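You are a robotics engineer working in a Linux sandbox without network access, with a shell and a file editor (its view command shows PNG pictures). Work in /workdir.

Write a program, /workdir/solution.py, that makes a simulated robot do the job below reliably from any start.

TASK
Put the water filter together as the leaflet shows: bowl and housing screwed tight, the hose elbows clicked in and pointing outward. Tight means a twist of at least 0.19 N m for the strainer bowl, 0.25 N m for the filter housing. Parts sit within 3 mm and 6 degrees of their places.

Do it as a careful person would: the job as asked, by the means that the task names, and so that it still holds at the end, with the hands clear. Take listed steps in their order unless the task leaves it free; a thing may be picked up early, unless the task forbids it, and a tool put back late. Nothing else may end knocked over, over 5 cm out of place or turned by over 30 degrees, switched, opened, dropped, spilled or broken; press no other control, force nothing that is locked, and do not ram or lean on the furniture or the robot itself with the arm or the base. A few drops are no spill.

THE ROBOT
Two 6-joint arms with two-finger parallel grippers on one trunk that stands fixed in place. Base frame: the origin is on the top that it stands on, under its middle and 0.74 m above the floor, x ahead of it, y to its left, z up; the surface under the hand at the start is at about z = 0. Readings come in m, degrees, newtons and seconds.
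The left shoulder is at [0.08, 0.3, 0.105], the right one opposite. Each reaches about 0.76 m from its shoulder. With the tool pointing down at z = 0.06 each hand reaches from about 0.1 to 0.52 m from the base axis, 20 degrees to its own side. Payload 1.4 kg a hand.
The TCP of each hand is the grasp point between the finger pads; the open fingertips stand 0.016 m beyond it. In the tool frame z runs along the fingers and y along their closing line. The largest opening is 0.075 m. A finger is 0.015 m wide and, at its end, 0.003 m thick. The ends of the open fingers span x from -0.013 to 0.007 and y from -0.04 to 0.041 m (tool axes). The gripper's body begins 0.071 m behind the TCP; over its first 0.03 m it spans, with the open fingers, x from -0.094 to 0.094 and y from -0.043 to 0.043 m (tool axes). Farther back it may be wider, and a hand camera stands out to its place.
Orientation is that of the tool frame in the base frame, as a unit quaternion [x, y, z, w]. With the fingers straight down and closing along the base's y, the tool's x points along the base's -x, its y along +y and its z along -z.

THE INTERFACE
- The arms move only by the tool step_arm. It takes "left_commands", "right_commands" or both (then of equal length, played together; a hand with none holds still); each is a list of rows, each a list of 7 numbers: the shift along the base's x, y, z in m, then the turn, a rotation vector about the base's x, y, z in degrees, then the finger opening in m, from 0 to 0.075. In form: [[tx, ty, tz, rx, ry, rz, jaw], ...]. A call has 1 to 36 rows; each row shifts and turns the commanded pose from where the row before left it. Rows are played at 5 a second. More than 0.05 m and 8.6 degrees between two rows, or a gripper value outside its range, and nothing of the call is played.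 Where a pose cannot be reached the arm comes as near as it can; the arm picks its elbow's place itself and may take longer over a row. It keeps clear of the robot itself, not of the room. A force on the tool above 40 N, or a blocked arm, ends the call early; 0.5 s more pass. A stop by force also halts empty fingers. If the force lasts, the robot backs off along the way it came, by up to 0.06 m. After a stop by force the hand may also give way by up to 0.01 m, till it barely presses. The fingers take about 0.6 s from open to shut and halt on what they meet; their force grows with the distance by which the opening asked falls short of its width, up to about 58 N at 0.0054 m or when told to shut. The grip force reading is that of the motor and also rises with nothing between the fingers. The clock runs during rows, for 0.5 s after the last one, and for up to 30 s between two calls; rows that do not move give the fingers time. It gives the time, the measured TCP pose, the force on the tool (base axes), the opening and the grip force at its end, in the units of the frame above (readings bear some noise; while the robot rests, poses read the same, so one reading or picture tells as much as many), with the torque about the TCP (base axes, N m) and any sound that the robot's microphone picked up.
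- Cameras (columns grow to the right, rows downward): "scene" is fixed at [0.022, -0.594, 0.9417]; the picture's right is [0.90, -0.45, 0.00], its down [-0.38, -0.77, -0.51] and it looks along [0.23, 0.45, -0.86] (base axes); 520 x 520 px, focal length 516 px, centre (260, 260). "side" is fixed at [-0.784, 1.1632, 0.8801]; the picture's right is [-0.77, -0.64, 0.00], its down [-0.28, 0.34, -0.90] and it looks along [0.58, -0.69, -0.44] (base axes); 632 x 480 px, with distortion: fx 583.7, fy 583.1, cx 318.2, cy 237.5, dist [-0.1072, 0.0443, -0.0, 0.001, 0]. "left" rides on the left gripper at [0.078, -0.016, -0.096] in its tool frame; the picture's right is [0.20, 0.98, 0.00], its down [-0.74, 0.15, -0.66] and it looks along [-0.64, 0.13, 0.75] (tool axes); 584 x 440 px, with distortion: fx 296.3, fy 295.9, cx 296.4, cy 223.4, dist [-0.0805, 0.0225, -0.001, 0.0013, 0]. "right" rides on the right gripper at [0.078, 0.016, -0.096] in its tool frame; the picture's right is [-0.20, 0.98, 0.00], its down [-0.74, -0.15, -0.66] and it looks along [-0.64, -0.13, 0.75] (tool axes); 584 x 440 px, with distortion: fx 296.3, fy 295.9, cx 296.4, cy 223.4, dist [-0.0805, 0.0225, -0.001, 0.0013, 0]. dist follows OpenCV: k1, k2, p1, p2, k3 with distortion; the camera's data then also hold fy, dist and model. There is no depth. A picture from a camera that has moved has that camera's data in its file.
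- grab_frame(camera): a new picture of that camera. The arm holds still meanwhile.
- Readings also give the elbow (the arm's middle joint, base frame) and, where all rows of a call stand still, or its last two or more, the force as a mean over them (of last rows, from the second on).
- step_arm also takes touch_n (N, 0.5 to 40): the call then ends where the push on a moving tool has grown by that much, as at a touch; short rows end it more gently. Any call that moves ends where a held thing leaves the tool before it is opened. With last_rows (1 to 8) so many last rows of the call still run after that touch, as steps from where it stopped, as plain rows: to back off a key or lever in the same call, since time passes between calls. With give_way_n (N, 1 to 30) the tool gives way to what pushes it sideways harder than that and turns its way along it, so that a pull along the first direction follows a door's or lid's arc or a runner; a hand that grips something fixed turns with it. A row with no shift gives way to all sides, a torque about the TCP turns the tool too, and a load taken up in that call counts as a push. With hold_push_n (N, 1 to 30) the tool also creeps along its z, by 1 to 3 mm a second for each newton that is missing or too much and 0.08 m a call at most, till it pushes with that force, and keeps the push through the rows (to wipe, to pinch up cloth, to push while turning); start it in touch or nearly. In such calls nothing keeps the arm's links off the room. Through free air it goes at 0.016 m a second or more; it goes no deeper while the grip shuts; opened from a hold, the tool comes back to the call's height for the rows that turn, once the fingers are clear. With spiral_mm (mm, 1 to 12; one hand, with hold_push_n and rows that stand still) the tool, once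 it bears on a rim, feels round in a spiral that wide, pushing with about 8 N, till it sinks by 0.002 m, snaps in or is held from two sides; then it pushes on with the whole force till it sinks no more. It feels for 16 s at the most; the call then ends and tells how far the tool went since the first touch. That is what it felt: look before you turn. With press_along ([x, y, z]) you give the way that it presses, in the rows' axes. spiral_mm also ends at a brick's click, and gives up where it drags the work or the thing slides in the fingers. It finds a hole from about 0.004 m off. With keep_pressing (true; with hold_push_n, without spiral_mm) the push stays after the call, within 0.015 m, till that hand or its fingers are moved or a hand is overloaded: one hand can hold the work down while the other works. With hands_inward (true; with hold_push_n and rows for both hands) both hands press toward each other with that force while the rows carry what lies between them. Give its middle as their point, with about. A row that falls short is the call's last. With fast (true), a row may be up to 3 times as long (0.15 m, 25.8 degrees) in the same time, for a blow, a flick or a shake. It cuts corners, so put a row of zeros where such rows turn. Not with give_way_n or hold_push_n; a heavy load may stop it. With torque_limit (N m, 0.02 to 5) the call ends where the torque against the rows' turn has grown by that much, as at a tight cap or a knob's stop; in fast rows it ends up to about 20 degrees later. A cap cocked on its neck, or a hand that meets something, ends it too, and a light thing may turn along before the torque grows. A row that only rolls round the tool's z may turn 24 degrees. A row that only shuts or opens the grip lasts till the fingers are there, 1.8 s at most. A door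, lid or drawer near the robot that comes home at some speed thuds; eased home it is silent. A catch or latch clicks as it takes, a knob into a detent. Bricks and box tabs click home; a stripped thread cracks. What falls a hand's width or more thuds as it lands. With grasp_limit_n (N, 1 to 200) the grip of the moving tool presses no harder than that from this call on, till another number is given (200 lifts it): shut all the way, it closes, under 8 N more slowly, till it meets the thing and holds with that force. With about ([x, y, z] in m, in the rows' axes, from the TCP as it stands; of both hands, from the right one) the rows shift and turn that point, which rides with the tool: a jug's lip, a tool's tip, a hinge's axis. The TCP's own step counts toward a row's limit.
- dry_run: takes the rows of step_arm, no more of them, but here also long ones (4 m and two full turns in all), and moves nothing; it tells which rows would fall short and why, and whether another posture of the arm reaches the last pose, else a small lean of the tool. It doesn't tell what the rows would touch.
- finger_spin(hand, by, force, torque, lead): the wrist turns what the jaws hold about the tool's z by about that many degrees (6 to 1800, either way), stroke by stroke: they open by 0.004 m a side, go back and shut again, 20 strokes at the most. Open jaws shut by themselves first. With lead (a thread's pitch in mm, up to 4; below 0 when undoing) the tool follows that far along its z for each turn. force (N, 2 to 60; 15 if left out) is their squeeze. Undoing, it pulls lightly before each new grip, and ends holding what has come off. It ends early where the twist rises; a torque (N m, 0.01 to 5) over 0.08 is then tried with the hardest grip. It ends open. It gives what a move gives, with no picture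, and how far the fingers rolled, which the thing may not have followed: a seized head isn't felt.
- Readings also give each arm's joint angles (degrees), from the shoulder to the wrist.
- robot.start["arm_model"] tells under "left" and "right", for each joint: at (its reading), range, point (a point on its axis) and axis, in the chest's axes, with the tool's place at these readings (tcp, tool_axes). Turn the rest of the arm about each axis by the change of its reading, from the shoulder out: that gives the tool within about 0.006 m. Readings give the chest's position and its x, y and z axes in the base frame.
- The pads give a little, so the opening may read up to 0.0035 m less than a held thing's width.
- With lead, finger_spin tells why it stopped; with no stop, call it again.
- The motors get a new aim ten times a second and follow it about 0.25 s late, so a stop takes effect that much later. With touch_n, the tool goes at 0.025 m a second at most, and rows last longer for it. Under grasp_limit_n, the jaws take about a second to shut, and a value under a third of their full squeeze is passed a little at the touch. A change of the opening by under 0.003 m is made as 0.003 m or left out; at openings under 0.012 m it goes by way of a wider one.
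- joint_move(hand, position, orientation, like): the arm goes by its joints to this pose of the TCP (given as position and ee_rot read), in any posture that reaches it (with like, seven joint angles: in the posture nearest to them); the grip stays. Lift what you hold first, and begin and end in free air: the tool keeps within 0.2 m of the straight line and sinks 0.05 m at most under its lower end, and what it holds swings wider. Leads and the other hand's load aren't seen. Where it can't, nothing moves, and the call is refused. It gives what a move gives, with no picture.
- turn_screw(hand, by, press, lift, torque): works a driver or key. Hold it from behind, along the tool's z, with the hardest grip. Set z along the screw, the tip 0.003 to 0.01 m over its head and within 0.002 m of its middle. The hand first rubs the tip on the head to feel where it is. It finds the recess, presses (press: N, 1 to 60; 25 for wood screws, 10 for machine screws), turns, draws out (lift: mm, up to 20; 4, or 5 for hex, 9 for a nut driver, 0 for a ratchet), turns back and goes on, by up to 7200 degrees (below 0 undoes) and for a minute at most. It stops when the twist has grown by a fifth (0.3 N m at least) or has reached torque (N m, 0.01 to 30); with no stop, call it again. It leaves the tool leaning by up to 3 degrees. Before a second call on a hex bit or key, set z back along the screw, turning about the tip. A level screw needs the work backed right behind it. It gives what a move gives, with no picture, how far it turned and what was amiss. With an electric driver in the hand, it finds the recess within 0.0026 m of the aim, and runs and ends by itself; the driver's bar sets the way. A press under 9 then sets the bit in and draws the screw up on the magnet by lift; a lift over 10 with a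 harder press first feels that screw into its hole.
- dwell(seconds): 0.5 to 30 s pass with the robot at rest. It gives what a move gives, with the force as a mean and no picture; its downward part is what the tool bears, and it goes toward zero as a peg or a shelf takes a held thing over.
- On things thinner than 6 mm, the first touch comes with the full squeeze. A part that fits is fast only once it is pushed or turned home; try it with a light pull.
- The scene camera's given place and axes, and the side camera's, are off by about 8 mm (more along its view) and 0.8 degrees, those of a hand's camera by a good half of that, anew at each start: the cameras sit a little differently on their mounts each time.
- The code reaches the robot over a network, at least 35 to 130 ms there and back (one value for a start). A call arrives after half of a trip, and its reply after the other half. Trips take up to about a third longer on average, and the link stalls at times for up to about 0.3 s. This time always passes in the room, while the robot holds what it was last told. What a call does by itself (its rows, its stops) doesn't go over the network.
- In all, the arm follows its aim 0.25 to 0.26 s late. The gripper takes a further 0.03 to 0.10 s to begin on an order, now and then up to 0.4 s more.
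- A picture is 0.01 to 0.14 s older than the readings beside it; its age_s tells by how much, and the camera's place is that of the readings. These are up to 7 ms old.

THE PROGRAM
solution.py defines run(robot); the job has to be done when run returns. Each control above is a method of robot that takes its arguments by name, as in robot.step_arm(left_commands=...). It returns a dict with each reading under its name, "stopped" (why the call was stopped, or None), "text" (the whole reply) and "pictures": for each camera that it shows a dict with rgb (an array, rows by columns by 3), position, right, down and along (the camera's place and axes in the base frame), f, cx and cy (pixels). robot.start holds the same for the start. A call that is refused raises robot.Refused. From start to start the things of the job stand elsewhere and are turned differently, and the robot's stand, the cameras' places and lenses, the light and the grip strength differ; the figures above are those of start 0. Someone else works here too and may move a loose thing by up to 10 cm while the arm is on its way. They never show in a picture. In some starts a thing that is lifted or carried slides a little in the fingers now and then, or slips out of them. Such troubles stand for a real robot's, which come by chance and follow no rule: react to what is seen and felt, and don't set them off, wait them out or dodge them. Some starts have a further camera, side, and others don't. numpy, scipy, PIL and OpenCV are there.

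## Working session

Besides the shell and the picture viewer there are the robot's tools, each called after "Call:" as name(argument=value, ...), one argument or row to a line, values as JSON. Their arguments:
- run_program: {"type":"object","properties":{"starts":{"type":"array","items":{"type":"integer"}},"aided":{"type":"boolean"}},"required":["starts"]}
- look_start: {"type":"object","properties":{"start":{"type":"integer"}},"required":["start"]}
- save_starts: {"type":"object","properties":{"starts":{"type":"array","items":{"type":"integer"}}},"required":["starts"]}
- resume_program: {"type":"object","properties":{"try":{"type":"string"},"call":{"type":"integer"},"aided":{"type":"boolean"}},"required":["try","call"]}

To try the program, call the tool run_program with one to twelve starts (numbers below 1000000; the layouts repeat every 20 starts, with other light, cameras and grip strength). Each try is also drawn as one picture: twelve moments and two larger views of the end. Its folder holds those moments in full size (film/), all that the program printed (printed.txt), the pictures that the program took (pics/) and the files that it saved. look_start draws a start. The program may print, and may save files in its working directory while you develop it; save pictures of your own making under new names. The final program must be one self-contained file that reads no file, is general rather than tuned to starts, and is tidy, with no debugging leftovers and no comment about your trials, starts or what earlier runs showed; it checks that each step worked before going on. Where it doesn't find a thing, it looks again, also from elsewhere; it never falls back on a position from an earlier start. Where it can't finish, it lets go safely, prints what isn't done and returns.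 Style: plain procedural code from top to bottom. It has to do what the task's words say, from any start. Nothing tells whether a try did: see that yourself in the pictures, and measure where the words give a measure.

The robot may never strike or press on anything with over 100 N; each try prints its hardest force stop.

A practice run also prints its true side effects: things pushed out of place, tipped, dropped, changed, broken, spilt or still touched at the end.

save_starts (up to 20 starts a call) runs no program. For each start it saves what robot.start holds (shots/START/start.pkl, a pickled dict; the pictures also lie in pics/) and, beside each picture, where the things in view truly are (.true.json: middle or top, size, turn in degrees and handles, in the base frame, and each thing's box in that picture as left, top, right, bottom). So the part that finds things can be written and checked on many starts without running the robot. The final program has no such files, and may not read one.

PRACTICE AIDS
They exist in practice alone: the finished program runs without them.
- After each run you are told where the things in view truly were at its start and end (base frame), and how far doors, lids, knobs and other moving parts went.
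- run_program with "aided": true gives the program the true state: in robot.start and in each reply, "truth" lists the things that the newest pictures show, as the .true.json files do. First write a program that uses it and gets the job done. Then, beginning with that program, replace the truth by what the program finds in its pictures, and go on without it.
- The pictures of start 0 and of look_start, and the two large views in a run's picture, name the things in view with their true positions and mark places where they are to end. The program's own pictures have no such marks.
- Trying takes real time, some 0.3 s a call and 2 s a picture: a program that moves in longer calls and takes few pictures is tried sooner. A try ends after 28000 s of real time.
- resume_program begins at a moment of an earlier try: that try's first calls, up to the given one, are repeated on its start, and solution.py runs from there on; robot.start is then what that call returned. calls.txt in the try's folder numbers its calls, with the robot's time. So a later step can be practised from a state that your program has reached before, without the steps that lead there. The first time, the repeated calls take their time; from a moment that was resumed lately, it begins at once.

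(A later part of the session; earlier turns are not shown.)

```bash
cd /workdir/dev; cat src/50_head.py src/55_parts.py src/58_space.py
```

```text
# ---------------------------------------------------------------- the filter head
# Its frame lies on the bench under its middle, with x from IN to OUT.

HEAD_TOP = 0.042
PORT = {"green elbow": -0.124, "orange elbow": 0.124}
# x, radius and top of the threaded boss; radius and top of its spigot; radius of the spigot's dark bore
SMALL_BOSS = (-0.048, 0.019, 0.054, 0.009, 0.064, 0.0056)
LARGE_BOSS = (0.045, 0.023, 0.058, 0.006, 0.068, 0.0026)
BOARD = box((-0.172, -0.06, 0), (0.172, 0.06, 0.012))
HEAD_BODY = box((-0.148, -0.036, 0), (0.148, 0.036, HEAD_TOP))
BOSSES = [solid for x, r, top, rs, tip, _ in (SMALL_BOSS, LARGE_BOSS)
          for solid in (tube(r, HEAD_TOP, top, x), tube(rs, top, tip, x))]


def head_outline(eye):
    flat, raised = [], []
    for x, tone in ((PORT["green elbow"], GREEN), (PORT["orange elbow"], RED)):
        flat += [circle(x, 0, HEAD_TOP, 0.014, tone, 40), circle(x, 0, HEAD_TOP, 0.0067, -np.array(tone), 20)]
    for x, _, top, radius, tip, bore in (SMALL_BOSS, LARGE_BOSS):
        foot = circle(x, 0, top, radius, LIGHT)
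        raised += [circle(x, 0, tip, bore, DARK, 20), foot[facing(foot, eye) > 0.2],
                   flanks(x, 0, top + 0.001, tip - 0.003, radius, WHITE, eye, 4)]
    rounding = 0.003
    for out, across, length in (((1, 0, 0), 0.148, 0.028), ((-1, 0, 0), 0.148, 0.028),
                                ((0, 1, 0), 0.036, 0.14), ((0, -1, 0), 0.036, 0.14)):
        out = np.array(out, float)
        along = np.cross(UP, out)
        far = eye @ out < across
        middle = out * (across - rounding) + UP * (HEAD_TOP - rounding if far else 0.012 + rounding)
        normal = unit(np.cross(along, eye - middle))
        normal *= np.sign(normal @ out)
        middle = middle + normal * rounding
        flat.append(segment(middle - along * length, middle + along * length, normal, GREY, int(length / 0.0045)))
    screws = np.vstack([circle(x, y, 0.012, 0.0041, GREY, 10) for x in (-0.159, 0.159) for y in (-0.048, 0.048)])
    flat = np.vstack(flat + [screws[~hidden(screws[:, :3], eye, [HEAD_BODY], 2 * MM)]])
    return np.vstack([flat[~hidden(flat[:, :3], eye, BOSSES, 2 * MM)]] + raised)


def head_marks(view):
    """What may be the head's coloured rings and white spigots: a list of each,
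    with the pixel, the place along the head and the height."""
    light, red, blue = colours(view)
    grey = (blue > 0.25) & (red < -0.05) & (light < -0.1)
    rings, spigots = [], []
    for name, mask in (("green elbow", (red < -0.55) & (blue < 0.6)), ("orange elbow", (red > 0.25) & (blue < 0.1)),
                       ("spigot", (blue > 0.2) & (red > -0.35) & (light > -0.1))):
        for patch in blobs(mask & ~view["mask"], 20)[:20]:
            rim = cv2.convexHull(patch)[:, 0].astype(float)
            middle = (rim.max(0) + rim.min(0)) / 2
            size = np.ptp(on_level(view, rim, HEAD_TOP), axis=0)[:2]
            if size.max() > 0.045 or lookup(grey, middle + 1.4 * (rim - middle), False).mean() < 0.5:
                continue
            if name == "spigot":
                spigots += [(middle, boss[0], boss[4] - 0.004) for boss in (SMALL_BOSS, LARGE_BOSS)]
            elif size.min() > 0.019:
                rings.append((middle, PORT[name], HEAD_TOP))
    return rings, spigots


def head_guesses(view):
    """The poses that pairs of marks give for the head, those from marks far apart first."""
    eye = camera_of(view)[:3, 3]
    rings, spigots = head_marks(view)
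    guesses = []
    for k, (pixel, x, z) in enumerate(rings):
        for other_pixel, other_x, other_z in rings[:k] + spigots:
            a, b = on_level(view, pixel, z)[0], on_level(view, other_pixel, other_z)[0]
            scale = abs(other_x - x) / (norm((b - a)[:2]) + 1e-6)
            if 0.8 < scale < 1.25:
                R = axes(UP, (b - a) * (other_x - x))
                guesses.append((-abs(other_x - x), frame(R, eye + scale * (a - eye) - R @ [x, 0, z])))
    return [pose for _, pose in sorted(guesses, key=lambda guess: guess[0])[:4]]


def sight_head(view, screens=(), sure=True):
    """Measures the head in a view and keeps that for the calibration. Returns the
    measured pose in the camera's axes, or None."""
    camera = camera_of(view)
    starts = [] if sure else [(pose, spread(15 * MM, 5 * DEG), (12, 9, 6, 4, 2, 2)) for pose in head_guesses(view)]
    if "head" in things:
        starts.append((things["head"], spread(4 * MM, 1.5 * DEG), (7, 4, 2, 2)))
    for start, prior, reaches in starts:
        pose, info, share, count = fit_pose(start, prior, head_outline, [(view, camera, screens, 0)], reaches)
        if share > 0.72 and count > 80:
            seen = inv(camera) @ pose
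            things.setdefault("head", frame(axes(UP, pose[:3, 0]), pose[:3, 3] * [1, 1, 0]))
            job["sightings"].append(dict(hand=view["hand"], q=view["q"], drift=view["drift"], seen=seen, info=info,
                                         share=share, count=count))
            return seen
    return None


def calibrate():
    """Fits both arms' errors and the head's place to all sightings of the head."""
    offset = {"left": 3, "right": 33}
    for _ in range(3):
        x = np.r_[0, 0, 0, arms["left"]["error"], arms["right"]["error"]]
        H = np.diag(1 / np.r_[1, 1, 1, ERROR_SPREAD, ERROR_SPREAD] ** 2)
        g = H @ (np.r_[0, 0, 0, ERROR_USUAL, ERROR_USUAL] - x)
        for s in job["sightings"]:
            def misfit(error):
                return difference(s["seen"], inv(camera_of(s, error)) @ things["head"])
            error = arms[s["hand"]]["error"]
            r = misfit(error)
            if "slope" not in s or abs(error - s["at"]).max() > DEG:
                s["at"], s["slope"] = error, np.array([misfit(error + 1e-6 * e) - r for e in np.eye(30)]).T / 1e-6
            J = np.zeros((6, 63))
            J[0, 0] = J[1, 1] = J[5, 2] = 1
            J[:, offset[s["hand"]]:offset[s["hand"]] + 30] = s["slope"]
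            joints = s["slope"][:, ZERO] * 0.05 * DEG
            W = s["info"] @ np.linalg.inv(np.eye(6) + (joints @ joints.T + np.diag([0.15 * MM] * 3 + [0.04 * DEG] * 3) ** 2) @ s["info"])
            s["misfit"], s["chi"] = r, r @ W @ r
            W = W / (1 + s["chi"] / 30) if s.get("fitted") else W
            s["fitted"] = True
            H += J.T @ W @ J
            g -= J.T @ W @ r
        step = np.linalg.solve(H, g)
        things["head"] = things["head"] @ shift(step[0], step[1]) @ turned(Z, step[2])
        for hand, arm in arms.items():
            arm["error"] = arm["error"] + step[offset[hand]:offset[hand] + 30]


# ---------------------------------------------------------------- the parts and what else is on the bench
# A part's frame lies in the end that goes down, with z along its axis; an elbow's spout points along x.

GAUZE, BOWL, RING, CARTRIDGE, HOUSING = "gauze strainer", "strainer bowl", "seal ring", "filter cartridge", "filter housing"
ELBOWS = tuple(PORT)
BLOCK, REST, LEAFLET = "elbow block", "seal rest", "leaflet"
PARTS = (GAUZE, BOWL, RING, CARTRIDGE, HOUSING) + ELBOWS
SIZE = {GAUZE: (0.013, 0.04), BOWL: (0.024, 0.058), RING: (0.0285, 0.004), CARTRIDGE: (0.019, 0.08), HOUSING: (0.0285, 0.098)}
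STEM, SPOUT = 0.019, shift(z=0.0364) @ turned(Y, 90 * DEG)
ELBOW = [tube(0.0102, STEM, 0.047), tube(0.006, 0, STEM)] + placed(SPOUT, [tube(0.0056, 0, 0.0377)])
FACE = turned(X, -26.4 * DEG)
SOLIDS = {name: [tube(radius, 0, height)] for name, (radius, height) in SIZE.items()} | dict.fromkeys(ELBOWS, ELBOW) | {
    "head": [BOARD, HEAD_BODY] + BOSSES,
    BLOCK: [box((-0.07, -0.03, 0), (0.07, 0.03, 0.026))],
    REST: [box((-0.04, -0.035, 0), (0.04, 0.035, 0.008)), box((-0.007, -0.035, 0), (0.007, 0.035, 0.018))],
    LEAFLET: placed(FACE, [box((-0.21, 0, 0), (0.21, 0.06, 0.3))]) + [box((-0.21, 0.07, 0), (0.21, 0.2, 0.14))]}
MIDDLE = {name: solids[0][1][:3, 3] for name, solids in SOLIDS.items()} | dict.fromkeys(ELBOWS, np.array([0.007, 0, 0.029]))
MIDDLE[LEAFLET] = np.zeros(3)


def capped_outline(name, cap, body, bore, cap_tone, body_tone, eye):
    """A round part with a cap of another colour on each end."""
    radius, height = SIZE[name]
    rows = [unhidden(lathe([(radius, z), (radius, z + cap)], cap_tone, eye, 0.002), eye,
                     [tube(body - 0.0015, cap + MM, height - cap - MM), tube(radius, height - cap - z, height - z)])
            for z in (0, height - cap)]
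    rows.append(unhidden(flanks(0, 0, cap + MM, height - cap - MM, body, body_tone, eye, 12), eye,
                         [tube(radius - MM, z, z + cap - MM) for z in (0, height - cap + MM)]))
    if bore and abs(unit(eye - MIDDLE[name])[2]) > 0.35:
        rows.append(circle(0, 0, height * (eye[2] > height / 2), bore, DARK, 24))
    return np.vstack(rows)


def elbow_outline(tone, eye, in_port):
    """Edges in front of the elbow's own colour don't show; a port has a ring of that colour."""
    body, stem, spout = ELBOW
    side = apply(inv(SPOUT), eye)
    barbs = [flanks(0, 0, z, z + 0.002, radius, tone, side, 1) for start in (0.014, 0.02, 0.026, 0.032)
             for z, radius in ((start + 0.001, 0.0055), (start + 0.003, 0.0052))]
    barbs = moved(SPOUT, np.vstack(barbs + [lathe([(-0.0052, 0.036), (0.0048, 0.0379)], tone, side, 0.002)]))
    trunk = lathe([(0.0101, STEM), (0.0101, 0.045), (0.0083, 0.0468)], tone, eye, 0.002)
    rows = []
    for edges, other in ((trunk, placed(SPOUT, [tube(0.007, 0.004, 0.014)]) + [spout]), (barbs, [body])):
        alike = other + [tube(0.014, STEM - MM, STEM)] if in_port else other
        rows.append(edges[~hidden(eye + 2 * (edges[:, :3] - eye), eye, alike, 0.5 * MM)])
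    pin = lathe([(0.0046, 0), (0.006, 0.0014), (-0.006, STEM)], WHITE, eye, 0.002)
    return np.vstack([unhidden(np.vstack(rows), eye, [stem])] + [unhidden(pin, eye, [body, spout])] * (not in_port))


def outline_of(name, in_place=False):
    """The function that gives a thing's outline as seen from an eye in its own frame."""
    def outline(eye):
        if name in ELBOWS:
            return elbow_outline(GREEN if name == ELBOWS[0] else RED, eye, in_place)
        if name == GAUZE:
            return capped_outline(name, 0.003, 0.0123, 0.0092, WHITE, GREY, eye)
        if name == CARTRIDGE:
            return capped_outline(name, 0.005, 0.0182, 0, DARK, WHITE, eye)
        if name == BOWL:
            return lathe([(0.021, 0.0007), (0.021, 0.0573)], GREY, eye)
        if name == HOUSING:
            rows = lathe([(0.0285, 0), (0.0285, 0.0938), (0.0245, 0.098)], BLUE, eye)
            return np.vstack([rows, circle(0, 0, 0, 0.0235, DARK)]) if unit(eye)[2] < -0.25 else rows
        if name == RING:
            bore = np.vstack([circle(0, 0, z, 0.0234, GREEN, 48) for z in (0, 0.004)])
            bore[:, 6:9] *= -1
            bore[:, 9:] *= -1
            return np.vstack([lathe([(0.0285, 0), (0.0285, 0.004)], RED, eye),
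                              bore[(facing(bore, eye) < 0) == ((bore[:, 2] > 0.002) == (eye[2] > 0.002))]])
        if name == BLOCK:
            return np.vstack([box_outline(SOLIDS[name][0], WOODY, eye, 0.005)]
                             + [circle(x, 0, 0.026, 0.0066, DARK, 16) for x in (-0.035, 0.035)])
        if name == REST:
            return np.vstack([unhidden(box_outline(SOLIDS[name][0], WOODY, eye, 0.003), eye, SOLIDS[name][1:])]
                             + [segment((x, -0.015, 0.018), (x, 0.015, 0.018), (np.sign(x), 0, 0), LIGHT, 14)
                                for x in (-0.0067, 0.0067)])
        return moved(FACE, np.vstack([segment((-0.21, 0, 0), (0.21, 0, 0), -UP, GREY, 50)]
                                     + [segment((x, 0, 0), (x, 0, 0.12), (np.sign(x), 0, 0), WHITE, 16) for x in (-0.21, 0.21)]))
    return outline


def ways_to_rest(name):
    """The poses in which a thing can stay on the bench, about its middle, each with
    the range of turns in which it looks different."""
    if name in ELBOWS:
        lying = [shift(z=0.0092) @ turned(Y, 7.5 * DEG) @ turned(X, a * DEG) @ shift(*-MIDDLE[name]) for a in (-90, 90)]
        return [(pose, 360) for pose in lying + [shift(-MIDDLE[name][0])]]
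    if name in SIZE and name != RING:
        radius, height = SIZE[name]
        lying = shift(z=radius) @ turned(Y, 90 * DEG) @ shift(z=-height / 2)
        if name == HOUSING:
            return [(lying, 360), (shift(), 1), (shift(z=height) @ turned(X, math.pi), 1)]
        return [(lying, 180), (shift(), 1)]
    return {RING: [(shift(z=0.018), 1), (shift(), 1)], LEAFLET: [(turned(Z, -150 * DEG), 120)]}.get(name, [(shift(), 180)])


def colour_mask(name, view):
    """The pixels that have the thing's colour."""
    light, red, blue = colours(view)
    if name == ELBOWS[0]:
        return (red < -0.5) & (blue < 0.6)
    if name == ELBOWS[1]:
        return (red > 0.2) & (red + light / 3 > 0.22) & (blue < -0.1) & (red + blue < 0.35)
    if name == RING:
        return (red > 0.5) & (red + blue > 0.35)
    if name == HOUSING:
        return blue > 0.85
    if name in (BLOCK, REST):
        return (red > 0.06) & (red < 0.36) & (blue < -0.12)
    if name == LEAFLET:
        return (blue > 0.25) & (blue < 0.8) & (light > -0.45)
    return (blue > 0.18) & (blue < 0.8) & (red > -0.55) & (red < 0.05)


def middle_of(name):
    return apply(things[name], MIDDLE[name])


# ---------------------------------------------------------------- the parts' places on the head

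# For each part: its place along the head; the height of its lower end when it is home, and where it
# is let go; and the heights of the narrow places on its way down, each with the play that it has there.
WAY_DOWN = {GAUZE: (SMALL_BOSS[0], 0.054, 0.054, [(0.064, 0.9 * MM)]),
            BOWL: (SMALL_BOSS[0], 0.042, 0.051, [(0.094, 2 * MM), (0.054, MM)]),
            RING: (LARGE_BOSS[0], 0.042, 0.0575, [(0.062, 0.9 * MM)]),
            CARTRIDGE: (LARGE_BOSS[0], 0.058, 0.058, [(0.068, 0.9 * MM)]),
            HOUSING: (LARGE_BOSS[0], 0.046, 0.053, [(0.138, 2 * MM), (0.058, MM)])} | {
    name: (x, HEAD_TOP - STEM, 0.034, [(HEAD_TOP, 0.8 * MM)]) for name, x in PORT.items()}
HOVER = 0.009


def seat_of(name):
    x, height, _, _ = WAY_DOWN[name]
    return things["head"] @ shift(x, 0, height) @ turned(Z, math.pi * (x < 0))


def at_height(pose, height):
    return shift(z=height - pose[2, 3]) @ pose


def is_over_seat(name, pose):
    return name in WAY_DOWN and norm((pose - seat_of(name))[:2, 3]) < 0.012 and pose[2, 2] > 0.8


def lift_for(name):
    """How far a part has to be lifted to come free."""
    pose = things[name]
    return max(WAY_DOWN[name][3][0][0] + HOVER - pose[2, 3], 0.01) if is_over_seat(name, pose) else 0.04


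# ---------------------------------------------------------------- moving without bumping

ROOM_TO_SPARE = 0.015
TRAVEL_HEIGHT = 0.09
PARKED = np.radians([30, -20, 12, -8, 0, 0])
JOINT_REACH = np.array([0.35, 0.35, 0.3, 0.22, 0.16, 0.11])


def solids_of(without=()):
    """The solids of all known things, held ones too."""
    for hand, arm in arms.items():
        if arm["load"]:
            things[arm["load"]] = tool_now(hand) @ arm["in hand"]
    return [solid for name, pose in things.items() if name not in without for solid in placed(pose, SOLIDS[name])]


def obstacles(hand, without=(), parked=False):
    """All that this arm must keep clear of, with room for what has not been found yet.
    With parked, the other arm is taken to be out of the way."""
    solids = [box((-0.5, -1.5, -0.5), (1.5, 1.5, job["level"] - 0.005))] + fixed_solids() + solids_of((*without, arms[hand]["load"]))
    solids += placed(base_of(OTHER[hand]), [tube(0.08, 0, 0.4)]) if parked else arm_solids(OTHER[hand])
    if LEAFLET not in things:
        solids += placed(shift(0.43) @ turned(Z, -90 * DEG) @ FACE, [box((-0.45, 0, -0.1), (0.45, 0.4, 0.3))])
    if job["unknown"]:
        solids.append(box((0.1, -0.7, 0), (0.8, 0.7, job["unknown"])))
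    return solids


def clearance(hand, q, gap, solids, load=None, cap=0.02):
    """For each row of joint angles, how far the arm, the hand and the points of its
    load stay from the solids and from the upper arm."""
    frames = true_links(hand, q, 0.0, arms[hand]["error"])
    tool = frames[-1]
    tips = FINGER_POINTS[:, 2] > -0.01
    groups = [(tool, finger_points(side, gap)[part], pad) for side in (-1, 1) for part, pad in ((tips, -0.004), (~tips, 0.0))]
    groups += [(tool, GRIPPER_POINTS, 0.003), (tool, skin(camera_solids(hand), 0.015), 0.006), (frames[4], LIMB_POINTS[4], 0.005)]
    groups += [] if load is None else [(tool, load, 0.0)]
    own = [nearness(inv(frames[1]) @ poses, points, LIMBS[1], cap + pad) - pad for poses, points, pad in groups]
    groups += [(frames[k], LIMB_POINTS[k], 0.008) for k in (2, 3)] + [(frames[1], UPPER_ARM_POINTS, 0.008)]
    return np.min(own + [nearness(poses, points, solids, cap + pad) - pad for poses, points, pad in groups], 0)


def load_points(hand):
    arm = arms[hand]
    return skin(placed(arm["in hand"], SOLIDS[arm["load"]]), 0.012) if arm["load"] else None


def route(hand, goal, gaps):
    """Joint angles to pass on a way to the goal that is clear for these finger gaps, the goal last;
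    None if there is none. Away from its ends the way keeps its distance and stays above the loose parts."""
    arm, random = arms[hand], job["random"]
    solids, load = obstacles(hand), load_points(hand)
    hanging = np.vstack([hand_corners(hand, max(gaps))] + ([] if load is None else [load]))
    wanted, growth, slack = np.array([(TRAVEL_HEIGHT, 0.35, 0.006)] + [(ROOM_TO_SPARE, 0.1, 0.001)] * len(gaps)).T

    def room(q):
        heights = apply(tool_at(hand, q), hanging)[..., 2].min(1)
        return np.transpose([heights] + [clearance(hand, q, gap, solids, load) for gap in gaps])

    ends = np.array([arm["aim"], goal])
    at_ends = room(ends)

    def clear(q):
        away = norm((q[:, None] - ends) * JOINT_REACH)[..., None]
        return np.all(room(q) > np.minimum((at_ends + np.maximum(away - 0.01, 0) * growth).min(1), wanted) - slack, 1)

    def leg_is_clear(a, b):
        return clear(np.linspace(a, b, int(norm((b - a) * JOINT_REACH) / 0.008) + 3)).all()

    if leg_is_clear(*ends):
        return [goal]
    for count in (60, 200):
        tools = tool_at(hand, ends)
        raised = joints_for(hand, np.array([shift(*(UP * up - back * T[:3, 2])) @ T for T in tools
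                                            for up in (0, 0.03, 0.06, 0.1) for back in (0, 0.03, 0.06) if up + back]))
        mixed = ends[0] + (ends[1] - ends[0]) * np.clip(random.uniform(-0.3, 1.3, (count, 1)), 0, 1)
        mixed[:, 1:] += (PARKED[1:] - mixed[:, 1:]) * random.uniform(0, 1, (count, 1)) * (random.random((count, 5)) < 0.8)
        nodes = np.vstack([raised, np.clip(mixed + random.normal(0, count / 1200, (count, 6)), LOW + 0.06, HIGH - 0.06)])
        nodes = nodes[joint_margin(nodes) > 2 * DEG]
        nodes = np.vstack([ends, nodes[clear(nodes)]])
        cost = norm((nodes[:, None] - nodes) * JOINT_REACH) + 0.04
        cost[0, 1] = cost[1, 0] = np.inf
        checked = set()
        for _ in range(2 * count):
            before = dijkstra(cost, indices=0, return_predecessors=True)[1]
            if before[1] < 0:
                break
            way = [1]
            while way[0] != 0:
                way.insert(0, before[way[0]])
            for a, b in zip(way, way[1:]):
                if (a, b) not in checked and not leg_is_clear(nodes[a], nodes[b]):
                    cost[a, b] = cost[b, a] = np.inf
                    break
                checked.add((a, b))
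            else:
                return list(nodes[way[1:]])
    return None


def go(hand, goal, jaw=None):
    """Takes the arm to these joint angles by a clear way; the jaws take their new opening
    where there is most room. Tells whether it got there."""
    arm = arms[hand]
    gaps = [arm["gap"]] + [jaw] * (jaw is not None and abs(jaw - arm["gap"]) > 0.002)
    stops = route(hand, goal, gaps)
    if stops is None:
        return False
    path = [arm["aim"]] + [q for a, b in zip([arm["aim"]] + stops, stops) for q in joint_line(hand, a, b)]
    if len(gaps) > 1:
        room = np.min([clearance(hand, np.array(path), gap, obstacles(hand)) for gap in np.linspace(*gaps, 4)], 0)
        k = room.argmax()
        if k and play(hand, path[1:k + 1])["cut"]:
            return False
        set_jaw(hand, jaw, grasp_limit_n=30)
        path = path[k:]
    cut = play(hand, path, rest=3)["cut"]
    mend_aim(hand)
    return not cut


def park(hand):
    s = SIDE[hand]
    goal = PARKED * [s, 1, 1, 1, s, s]
    return abs(arms[hand]["aim"] - goal).max() < 2 * DEG or go(hand, goal)
```

```bash
cd /workdir/dev; cat src/60_look.py src/65_survey.py
```

```text
# ---------------------------------------------------------------- choosing where to look from

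CELLS = np.array([[x, y, 0.02] for x in np.arange(0.09, 0.64, 0.03) for y in np.arange(-0.555, 0.56, 0.03)])


def in_sight(view, cameras, points, reach):
    """Which points fall in the free field of a camera at each of these poses."""
    local = apply(inv(cameras), points)
    return (local[..., 2] > 0.06) & (norm(local) < reach) & ~lookup(view["mask"], pixels(view, local), True)


def screens_in(view, without=()):
    """The solids that may hide something in a view."""
    return solids_of(without) + view["robot"]


def view_options(hand, points, weights, aims, distances, slopes, bonus, without):
    """Clear places for this hand's camera, as (merit, hand, joint angles), best first."""
    arm, random, count = arms[hand], job["random"], 4000
    slope, around = np.radians(random.uniform(*slopes, count)), random.uniform(-math.pi, math.pi, count)
    way = np.c_[np.cos(slope) * np.cos(around), np.cos(slope) * np.sin(around), -np.sin(slope)]
    ray = np.c_[random.uniform(-0.45, 0.45, count), random.uniform(-0.5, -0.2, count), np.ones(count)]
    distance = random.uniform(*distances, count)
    cameras = (frame(axes(way, UP), aims[random.integers(len(aims), size=count)] - way * distance[:, None])
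               @ turned(Z, random.uniform(-math.pi, math.pi, count)) @ inv(frame(axes(ray, (1, 0, 0)))))
    q = joints_for(hand, cameras @ inv(mount_of(hand)))
    keep = np.flatnonzero(joint_margin(q) > 3 * DEG)[:700]
    solids = obstacles(hand)
    keep = keep[clearance(hand, q[keep], 0.0, solids) > ROOM_TO_SPARE]
    q, cameras, eyes = q[keep], cameras[keep], cameras[keep, :3, 3]
    view = dict(arm["lens"], hand=hand, gap=0.0)
    view["mask"] = hand_mask(view, 14)
    seen = in_sight(view, cameras, points, distances[1] + 0.1)
    merit = bonus(hand, q, eyes) - 0.5 * (distance[keep] - distances[0]) - 0.1 * norm((q - arm["aim"]) * JOINT_REACH)
    best = np.argsort(-(seen @ weights + merit))[:60]
    shares = (seen[best] & ~hidden(points, eyes[best, None], solids_of(without) + fixed_solids() + arm_solids(OTHER[hand]), 2 * MM)) @ weights
    return [(share + merit[k], hand, q[k]) for share, k in zip(shares, best) if share > 0]


def look_at(hands, points, distances, slopes=(35, 80), weights=None, aims=None, bonus=None, without=()):
    """Takes one of the cameras to where it sees most of the points, with distances and slopes
    of its line of sight in these ranges. Returns the view, or None."""
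    weights = np.full(len(points), 1 / len(points)) if weights is None else weights
    aims = points.mean(0)[None] if aims is None else aims
    options = [option for hand in hands for option in
               view_options(hand, points, weights, aims, distances, slopes, bonus or (lambda *_: 0.0), without)]
    for _, hand, q in sorted(options, key=lambda option: -option[0])[:4]:
        if go(hand, q, 0.0):
            return snap(hand)
    return None


def from_another_side(target, views, worth=0.6):
    """A bonus for eyes that look at the target across the lines of sight of these views."""
    def bonus(hand, q, eyes):
        sines = [norm(np.cross(unit(eyes - target), unit(camera_of(view)[:3, 3] - target))) for view in views]
        return worth * np.min(sines, 0) if views else 0.0
    return bonus


def free_hands():
    return [hand for hand, arm in arms.items() if not arm["load"]]


def look_further(unseen):
    """A view of as much as may be of the bench's cells that still have weight; these then lose it."""
    if unseen.sum() < 1e-6:
        return None
    aims = CELLS[job["random"].choice(len(CELLS), 200, p=unseen / unseen.sum())]
    view = look_at(free_hands(), CELLS, (0.22, 0.32), (40, 85), unseen / min(unseen.sum(), 150 * unseen.max()), aims)
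    if view is not None:
        seen = in_sight(dict(view, mask=hand_mask(view, 20)), camera_of(view), CELLS, 0.42)
        seen &= ~hidden(CELLS, camera_of(view)[:3, 3], screens_in(view))
        view["gain"] = np.count_nonzero(unseen[seen])
        unseen[seen] = 0
    return view


# ---------------------------------------------------------------- finding things

EDGE_TOLERANCE = {BOWL: 1.3, LEAFLET: 2.0, HOUSING: 1.4}


def extent_of(name):
    return 0.45 if name == LEAFLET else 2 * max(max(half) for _, _, half in SOLIDS[name]) + 0.01 * (name in ELBOWS)


def sight_of(view, name, pose, slack):
    """A view with what fit_pose needs to look for a thing at this pose. The clear bowl's
    tint fades toward its outline, and makes an edge only in a small picture."""
    camera, screens = camera_of(view), screens_in(view, (RING, REST) if name in (RING, REST) else (name,))
    factor = min(norm((camera - pose)[:3, 3]) / 0.45, 1) if name == BOWL else 1
    return reduced(view, factor), camera, screens, slack


def seeds_of(name, view):
    """The patches of the thing's colour that no known thing explains: for each, how well its
    size suits the thing, and its place if it is on the bench or at two greater heights."""
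    uv = np.argwhere((colour_mask(name, view) & ~view["mask"])[::3, ::3])[:, ::-1] * 3
    if len(uv) < 4:
        return []
    eye, height = camera_of(view)[:3, 3], 0.0 if name == LEAFLET else min(extent_of(name) / 3, 0.025)
    places = on_level(view, uv, height)
    keep = (abs(places[:, :2] - [0.37, 0]) < [0.36, 0.66]).all(1) & (norm(places - eye) < 0.5)
    unlike = ("head", BLOCK, REST) if name in ELBOWS + (RING, HOUSING) else (RING,) if name == REST else ()
    screens = screens_in(view, (name, *unlike))
    keep[keep] = ~hidden(places[keep], eye, screens, 3 * MM)
    mask = np.zeros(view["mask"][::3, ::3].shape, bool)
    mask[uv[keep, 1] // 3, uv[keep, 0] // 3] = True
    seeds = []
    for patch in blobs(mask, 4)[:12]:
        places = on_level(view, 3 * patch, height)
        seed = places[np.argmin(norm(places - eye))] if name == LEAFLET else np.median(places, 0)
        area = len(patch) * (3 * norm(seed - eye) / view["f"] / extent_of(name)) ** 2
        length = np.ptp(places, axis=0).max() / extent_of(name)
        if area > (0.015 if name == LEAFLET else 0.05):
            seeds.append((math.exp(-math.log(area / 0.4) ** 2 / 2 - max(length - 1.2, 0) ** 2),
                          [seed + (eye - seed) * up / (eye[2] - height) for up in (0, 0.025, 0.05)]))
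    return seeds


def likely_places(name, views):
    """The places where the views agree best that the thing may be."""
    seeds = [seed for view in views for seed in seeds_of(name, view)]
    worth, places = np.array([seed[0] for seed in seeds]), np.array([seed[1] for seed in seeds]).reshape(-1, 3, 3)
    near = np.exp(-(norm(places[:, None] - places) / extent_of(name) / 0.3) ** 2)
    chosen = []
    while worth.any() and len(chosen) < 16:
        votes = np.einsum("i,ijh,j->ih", worth, near, worth) * ([1, 0.8, 0.7] if name in PARTS else [1, 0, 0])
        k, level = np.unravel_index(votes.argmax(), votes.shape)
        chosen.append(places[k, level])
        worth[near[k, :, level] > 0.06] = 0
    return chosen


def levels_at(name, place):
    """The heights on which a thing seen at this place may rest."""
    below = place * [1, 1, 0] + 0.005 * UP
    return [0.0] + [top for under, top in (("head", HEAD_TOP), (BLOCK, 0.026)) if name in PARTS and under in things and place[2] > top
                    and nearness(inv(things[under])[None], below[None], [HEAD_BODY] if under == "head" else SOLIDS[BLOCK])[0] < 0.01]


def spot(name, view, seed, count=3):
    """The resting poses about the seed whose outlines match the picture best, with their scores."""
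    camera, outline, extent = camera_of(view), outline_of(name), extent_of(name)
    back, step = inv(camera), min(extent / 14, 0.012)
    grid = np.arange(-0.6 * extent, 0.601 * extent, step)
    shifts = np.array([[x, y, 0] for x in grid for y in grid])
    coarse = step * view["f"] / norm(seed - camera[:3, 3])
    logs = cv2.GaussianBlur(np.log(view["rgb"].astype(np.float32) + 12), (0, 0), 0.3 * coarse + 0.3)
    logs[view["mask"]] = np.nan
    found = []
    for level, (rest, turns) in product(levels_at(name, seed), ways_to_rest(name)):
        for turn in np.radians(np.arange(0, turns, 4 if name == LEAFLET else 10)):
            pose = shift(seed[0], seed[1], level) @ turned(Z, turn) @ rest
            rows = outline(apply(inv(pose), camera[:3, 3]))
            rows = rows[::len(rows) // 70 + 1]
            across = project_edges(view, back @ pose, rows)[1] * (0.45 * coarse + 0.5)
            uv = pixels(view, apply(back @ pose, rows[:, :3]) + (shifts @ back[:3, :3].T)[:, None])
            contrast = np.nan_to_num(((lookup(logs, uv - across, np.nan) - lookup(logs, uv + across, np.nan)) * rows[:, 9:]).sum(-1))
            scores = (contrast / (abs(contrast) + 0.15)).mean(1)
            found.append((scores.max(), shift(*shifts[scores.argmax()]) @ pose))
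    best = []
    for score, pose in sorted(found, key=lambda x: -x[0]):
        if all(norm(difference(pose, other)[3:]) > 35 * DEG or abs(pose - other)[2, 3] > 0.015 for _, other in best):
            best.append((score, pose))
    return best[:count]


def best_views(name, place, views, count=3):
    """The views that show this place best."""
    radius = 0.1 if name == LEAFLET else extent_of(name) / 2
    points = place + radius * np.array([[0, 0, 0], [1, 0, 0], [-1, 0, 0], [0, 1, 0], [0, -1, 0], [0, 0, 0.5]])
    merits = []
    for view in views:
        camera = camera_of(view)
        seen = in_sight(view, camera, points, 0.5)
        if seen.sum() > 2:
            seen &= ~hidden(points + 0.01 * UP, camera[:3, 3], screens_in(view, (name, RING, REST)))
        merits.append(seen.mean() - 1.5 * norm(place - camera[:3, 3]) if seen.sum() > 2 else -9)
    return [views[k] for k in np.argsort(merits)[::-1][:count] if merits[k] > -9]


def fit_part(name, pose, prior, sights, reaches):
    """The share of a thing's edges that fit the sights, and its pose."""
    if not sights:
        return 0.0, pose
    prior = prior + np.diag([0, 0, 0, 0, 0, 1e6 * (name in SIZE)])
    outline = outline_of(name, is_over_seat(name, pose) and pose[2, 3] < seat_of(name)[2, 3] + 0.006)
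    pose, _, share, count = fit_pose(pose, prior, outline, sights, reaches, EDGE_TOLERANCE.get(name, 1.1))
    return share * min(count / 50, 1), pose


def fit_thing(name, pose, views, reaches=(12, 8, 5, 3, 2), trusted=None):
    """Fits a thing that rests about at pose to the views, wholly believing the trusted one."""
    tilt = 12 * DEG if name in ELBOWS else 3 * DEG if name in PARTS and name != BOWL else 0.3 * DEG
    rise = 6 * MM if name in PARTS and name != BOWL else 0.5 * MM
    prior = spread((0.01, 0.01, rise), (tilt, tilt, 12 * DEG), shift(*-apply(pose, MIDDLE[name])) @ pose)
    return fit_part(name, pose, prior, [sight_of(view, name, pose, 0 if view is trusted else 2.5) for view in views], reaches)


def coloured_share(name, pose, views):
    """How much of what the thing would cover in the views has its colour."""
    points = circle(0, 0, 0.004, 0.026, RED)[:, :3] if name == RING else skin(SOLIDS[name][:1], extent_of(name) / 10)
    shares = [lookup(colour_mask(name, view), uv[~lookup(view["mask"], uv, True)], False)
              for view in views for uv in [pixels(view, apply(inv(camera_of(view)) @ pose, points))]]
    return np.concatenate(shares + [[0]]).mean()


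def centred_on_paper(pose, views):
    """The leaflet's pose, slid along its lower edge to where the views show its paper."""
    along = np.arange(-0.5, 0.501, 0.005)
    points = apply(pose @ FACE, along[:, None] * [1, 0, 0] + [0, 0, 0.012])
    votes = np.zeros(len(along))
    for view in views:
        camera = camera_of(view)
        seen = in_sight(view, camera, points, 0.55) & ~hidden(points, camera[:3, 3], screens_in(view, (LEAFLET,)), 5 * MM)
        uv = pixels(view, apply(inv(camera), points))
        votes += seen * (1.0 * lookup(colour_mask(LEAFLET, view), uv, False) - (lookup(colours(view)[2], uv, 1) < 0.15))
    width = 2 * SOLIDS[LEAFLET][0][2][0]
    return pose @ shift(along[np.argmax(np.convolve(np.sign(votes), np.ones(round(width / 0.005)), "same"))])


def is_plausible(name, pose, views):
    """Whether a fitted thing rests on something, is free of the others and has its colour."""
    points = apply(pose, skin(SOLIDS[name], extent_of(name) / 6))
    lowest, apart = points[:, 2].min(), nearness(shift()[None], points, solids_of((name, RING, REST)) + fixed_solids())[0]
    rests = lowest > -0.008 and apart > -0.007 and (lowest < (0.03 if name == RING else 0.012) or apart < 0.007)
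    return coloured_share(name, pose, views) > 0.15 and (name == LEAFLET or is_over_seat(name, pose) or rests)


def find_in(name, fresh, views):
    """The best match for a thing that shows in the fresh views, checked in all views:
    the share of edges that fit, the pose, and how many views see it."""
    places = [middle_of(RING)] if name == REST and RING in things else likely_places(name, fresh)
    guesses = [guess for place in places for view in best_views(name, place, views, 2) for guess in spot(name, view, place)]
    best = (0.0, None, 0)
    for score, pose in sorted(guesses, key=lambda guess: -guess[0])[:10]:
        checks = best_views(name, apply(pose, MIDDLE[name]), views) if score > 0.12 else []
        if checks:
            share, pose = fit_thing(name, pose, checks)
            if name == LEAFLET:
                share, pose = fit_thing(name, centred_on_paper(pose, views), best_views(name, pose[:3, 3], views, 5))
            if share > best[0] and is_plausible(name, pose, checks):
                best = (share, pose, len(checks))
    return best


# ---------------------------------------------------------------- getting to know the bench

SIGHTINGS_PER_ARM = 11
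SURE = {BOWL: 0.62, LEAFLET: 0.5, REST: 0.55, BLOCK: 0.6}


class Unfinished(Exception):
    """A step that can't be done."""


def require(condition, trouble):
    if not condition:
        raise Unfinished(trouble)


def is_sure(name, share):
    return share > SURE.get(name, 0.76)


def weights_about(place, radius):
    return np.exp(-norm((CELLS - place)[:, :2] / radius) ** 2) + 1e-3


def note_head(view, sure=True):
    """Improves the calibration if the view shows the head."""
    seen = sight_head(view, screens_in(view, ("head",)), sure)
    if seen is not None:
        calibrate()
    return seen


def find_head(views):
    for _ in range(3):
        unseen = weights_about([0.3, 0, 0], 0.25)
        for _ in range(8):
            view = look_further(unseen)
            if view is not None:
                views.append(view)
                if note_head(view, sure=False) is not None:
                    return
    raise Unfinished("the filter head was not found")


def learn_arm(hand, views):
    """Looks at the head from many postures, so that the calibration can tell the arm's errors."""
    def postures():
        return np.array([s["q"] for s in job["sightings"] if s["hand"] == hand]).reshape(-1, 6)

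    def unlike(hand, q, eyes):
        return 0.8 * norm((q[:, None] - np.vstack([postures(), tried])) * [1.2, 1, 1, 1, 1, 0.6]).min(1)

    tried = [arms[hand]["aim"]]
    for _ in range(2 * SIGHTINGS_PER_ARM):
        points = apply(things["head"], [[x, y, HEAD_TOP] for x in np.linspace(-0.14, 0.14, 8) for y in (-0.03, 0.03)])
        view = look_at([hand], points, (0.18, 0.3), (38, 89), bonus=unlike if len(postures()) else None, without=("head",))
        if view is not None:
            views.append(view)
            tried.append(view["q"])
            note_head(view, sure=len(postures()) > 5)
        if len(postures()) >= SIGHTINGS_PER_ARM:
            break
    require(len(postures()) > SIGHTINGS_PER_ARM / 2, f"the {hand} camera gets no good view of the filter head")
    park(hand)


def cover(unseen, views, count):
    """Adds views until the cells that have weight have been seen. Returns the new ones."""
    fresh = []
    while len(fresh) < count and (unseen > 0).sum() > 0.02 * len(CELLS):
        view = look_further(unseen)
        if view is None or view["gain"] < 4:
            break
        fresh.append(view)
    views += fresh
    return fresh


def survey():
    """Calibrates both arms and finds all things on the bench."""
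    views = []
    for hand in arms:
        park(hand)
    find_head(views)
    for hand in sorted(arms, key=lambda hand: hand != views[-1]["hand"]):
        learn_arm(hand, views)
    wanted = [LEAFLET, HOUSING, RING, REST, BLOCK, *ELBOWS, CARTRIDGE, GAUZE, BOWL]
    for attempt in range(4):
        cover(np.ones(len(CELLS)), views, 14)
        for name in list(wanted):
            share, pose, count = find_in(name, views, views)
            if is_sure(name, share) and (count > 1 or attempt > 1):
                things[name] = pose
                wanted.remove(name)
        if not wanted:
            break
    for hand in arms:
        park(hand)
    job["unknown"] = 0.0 if LEAFLET in things else job["unknown"]
```

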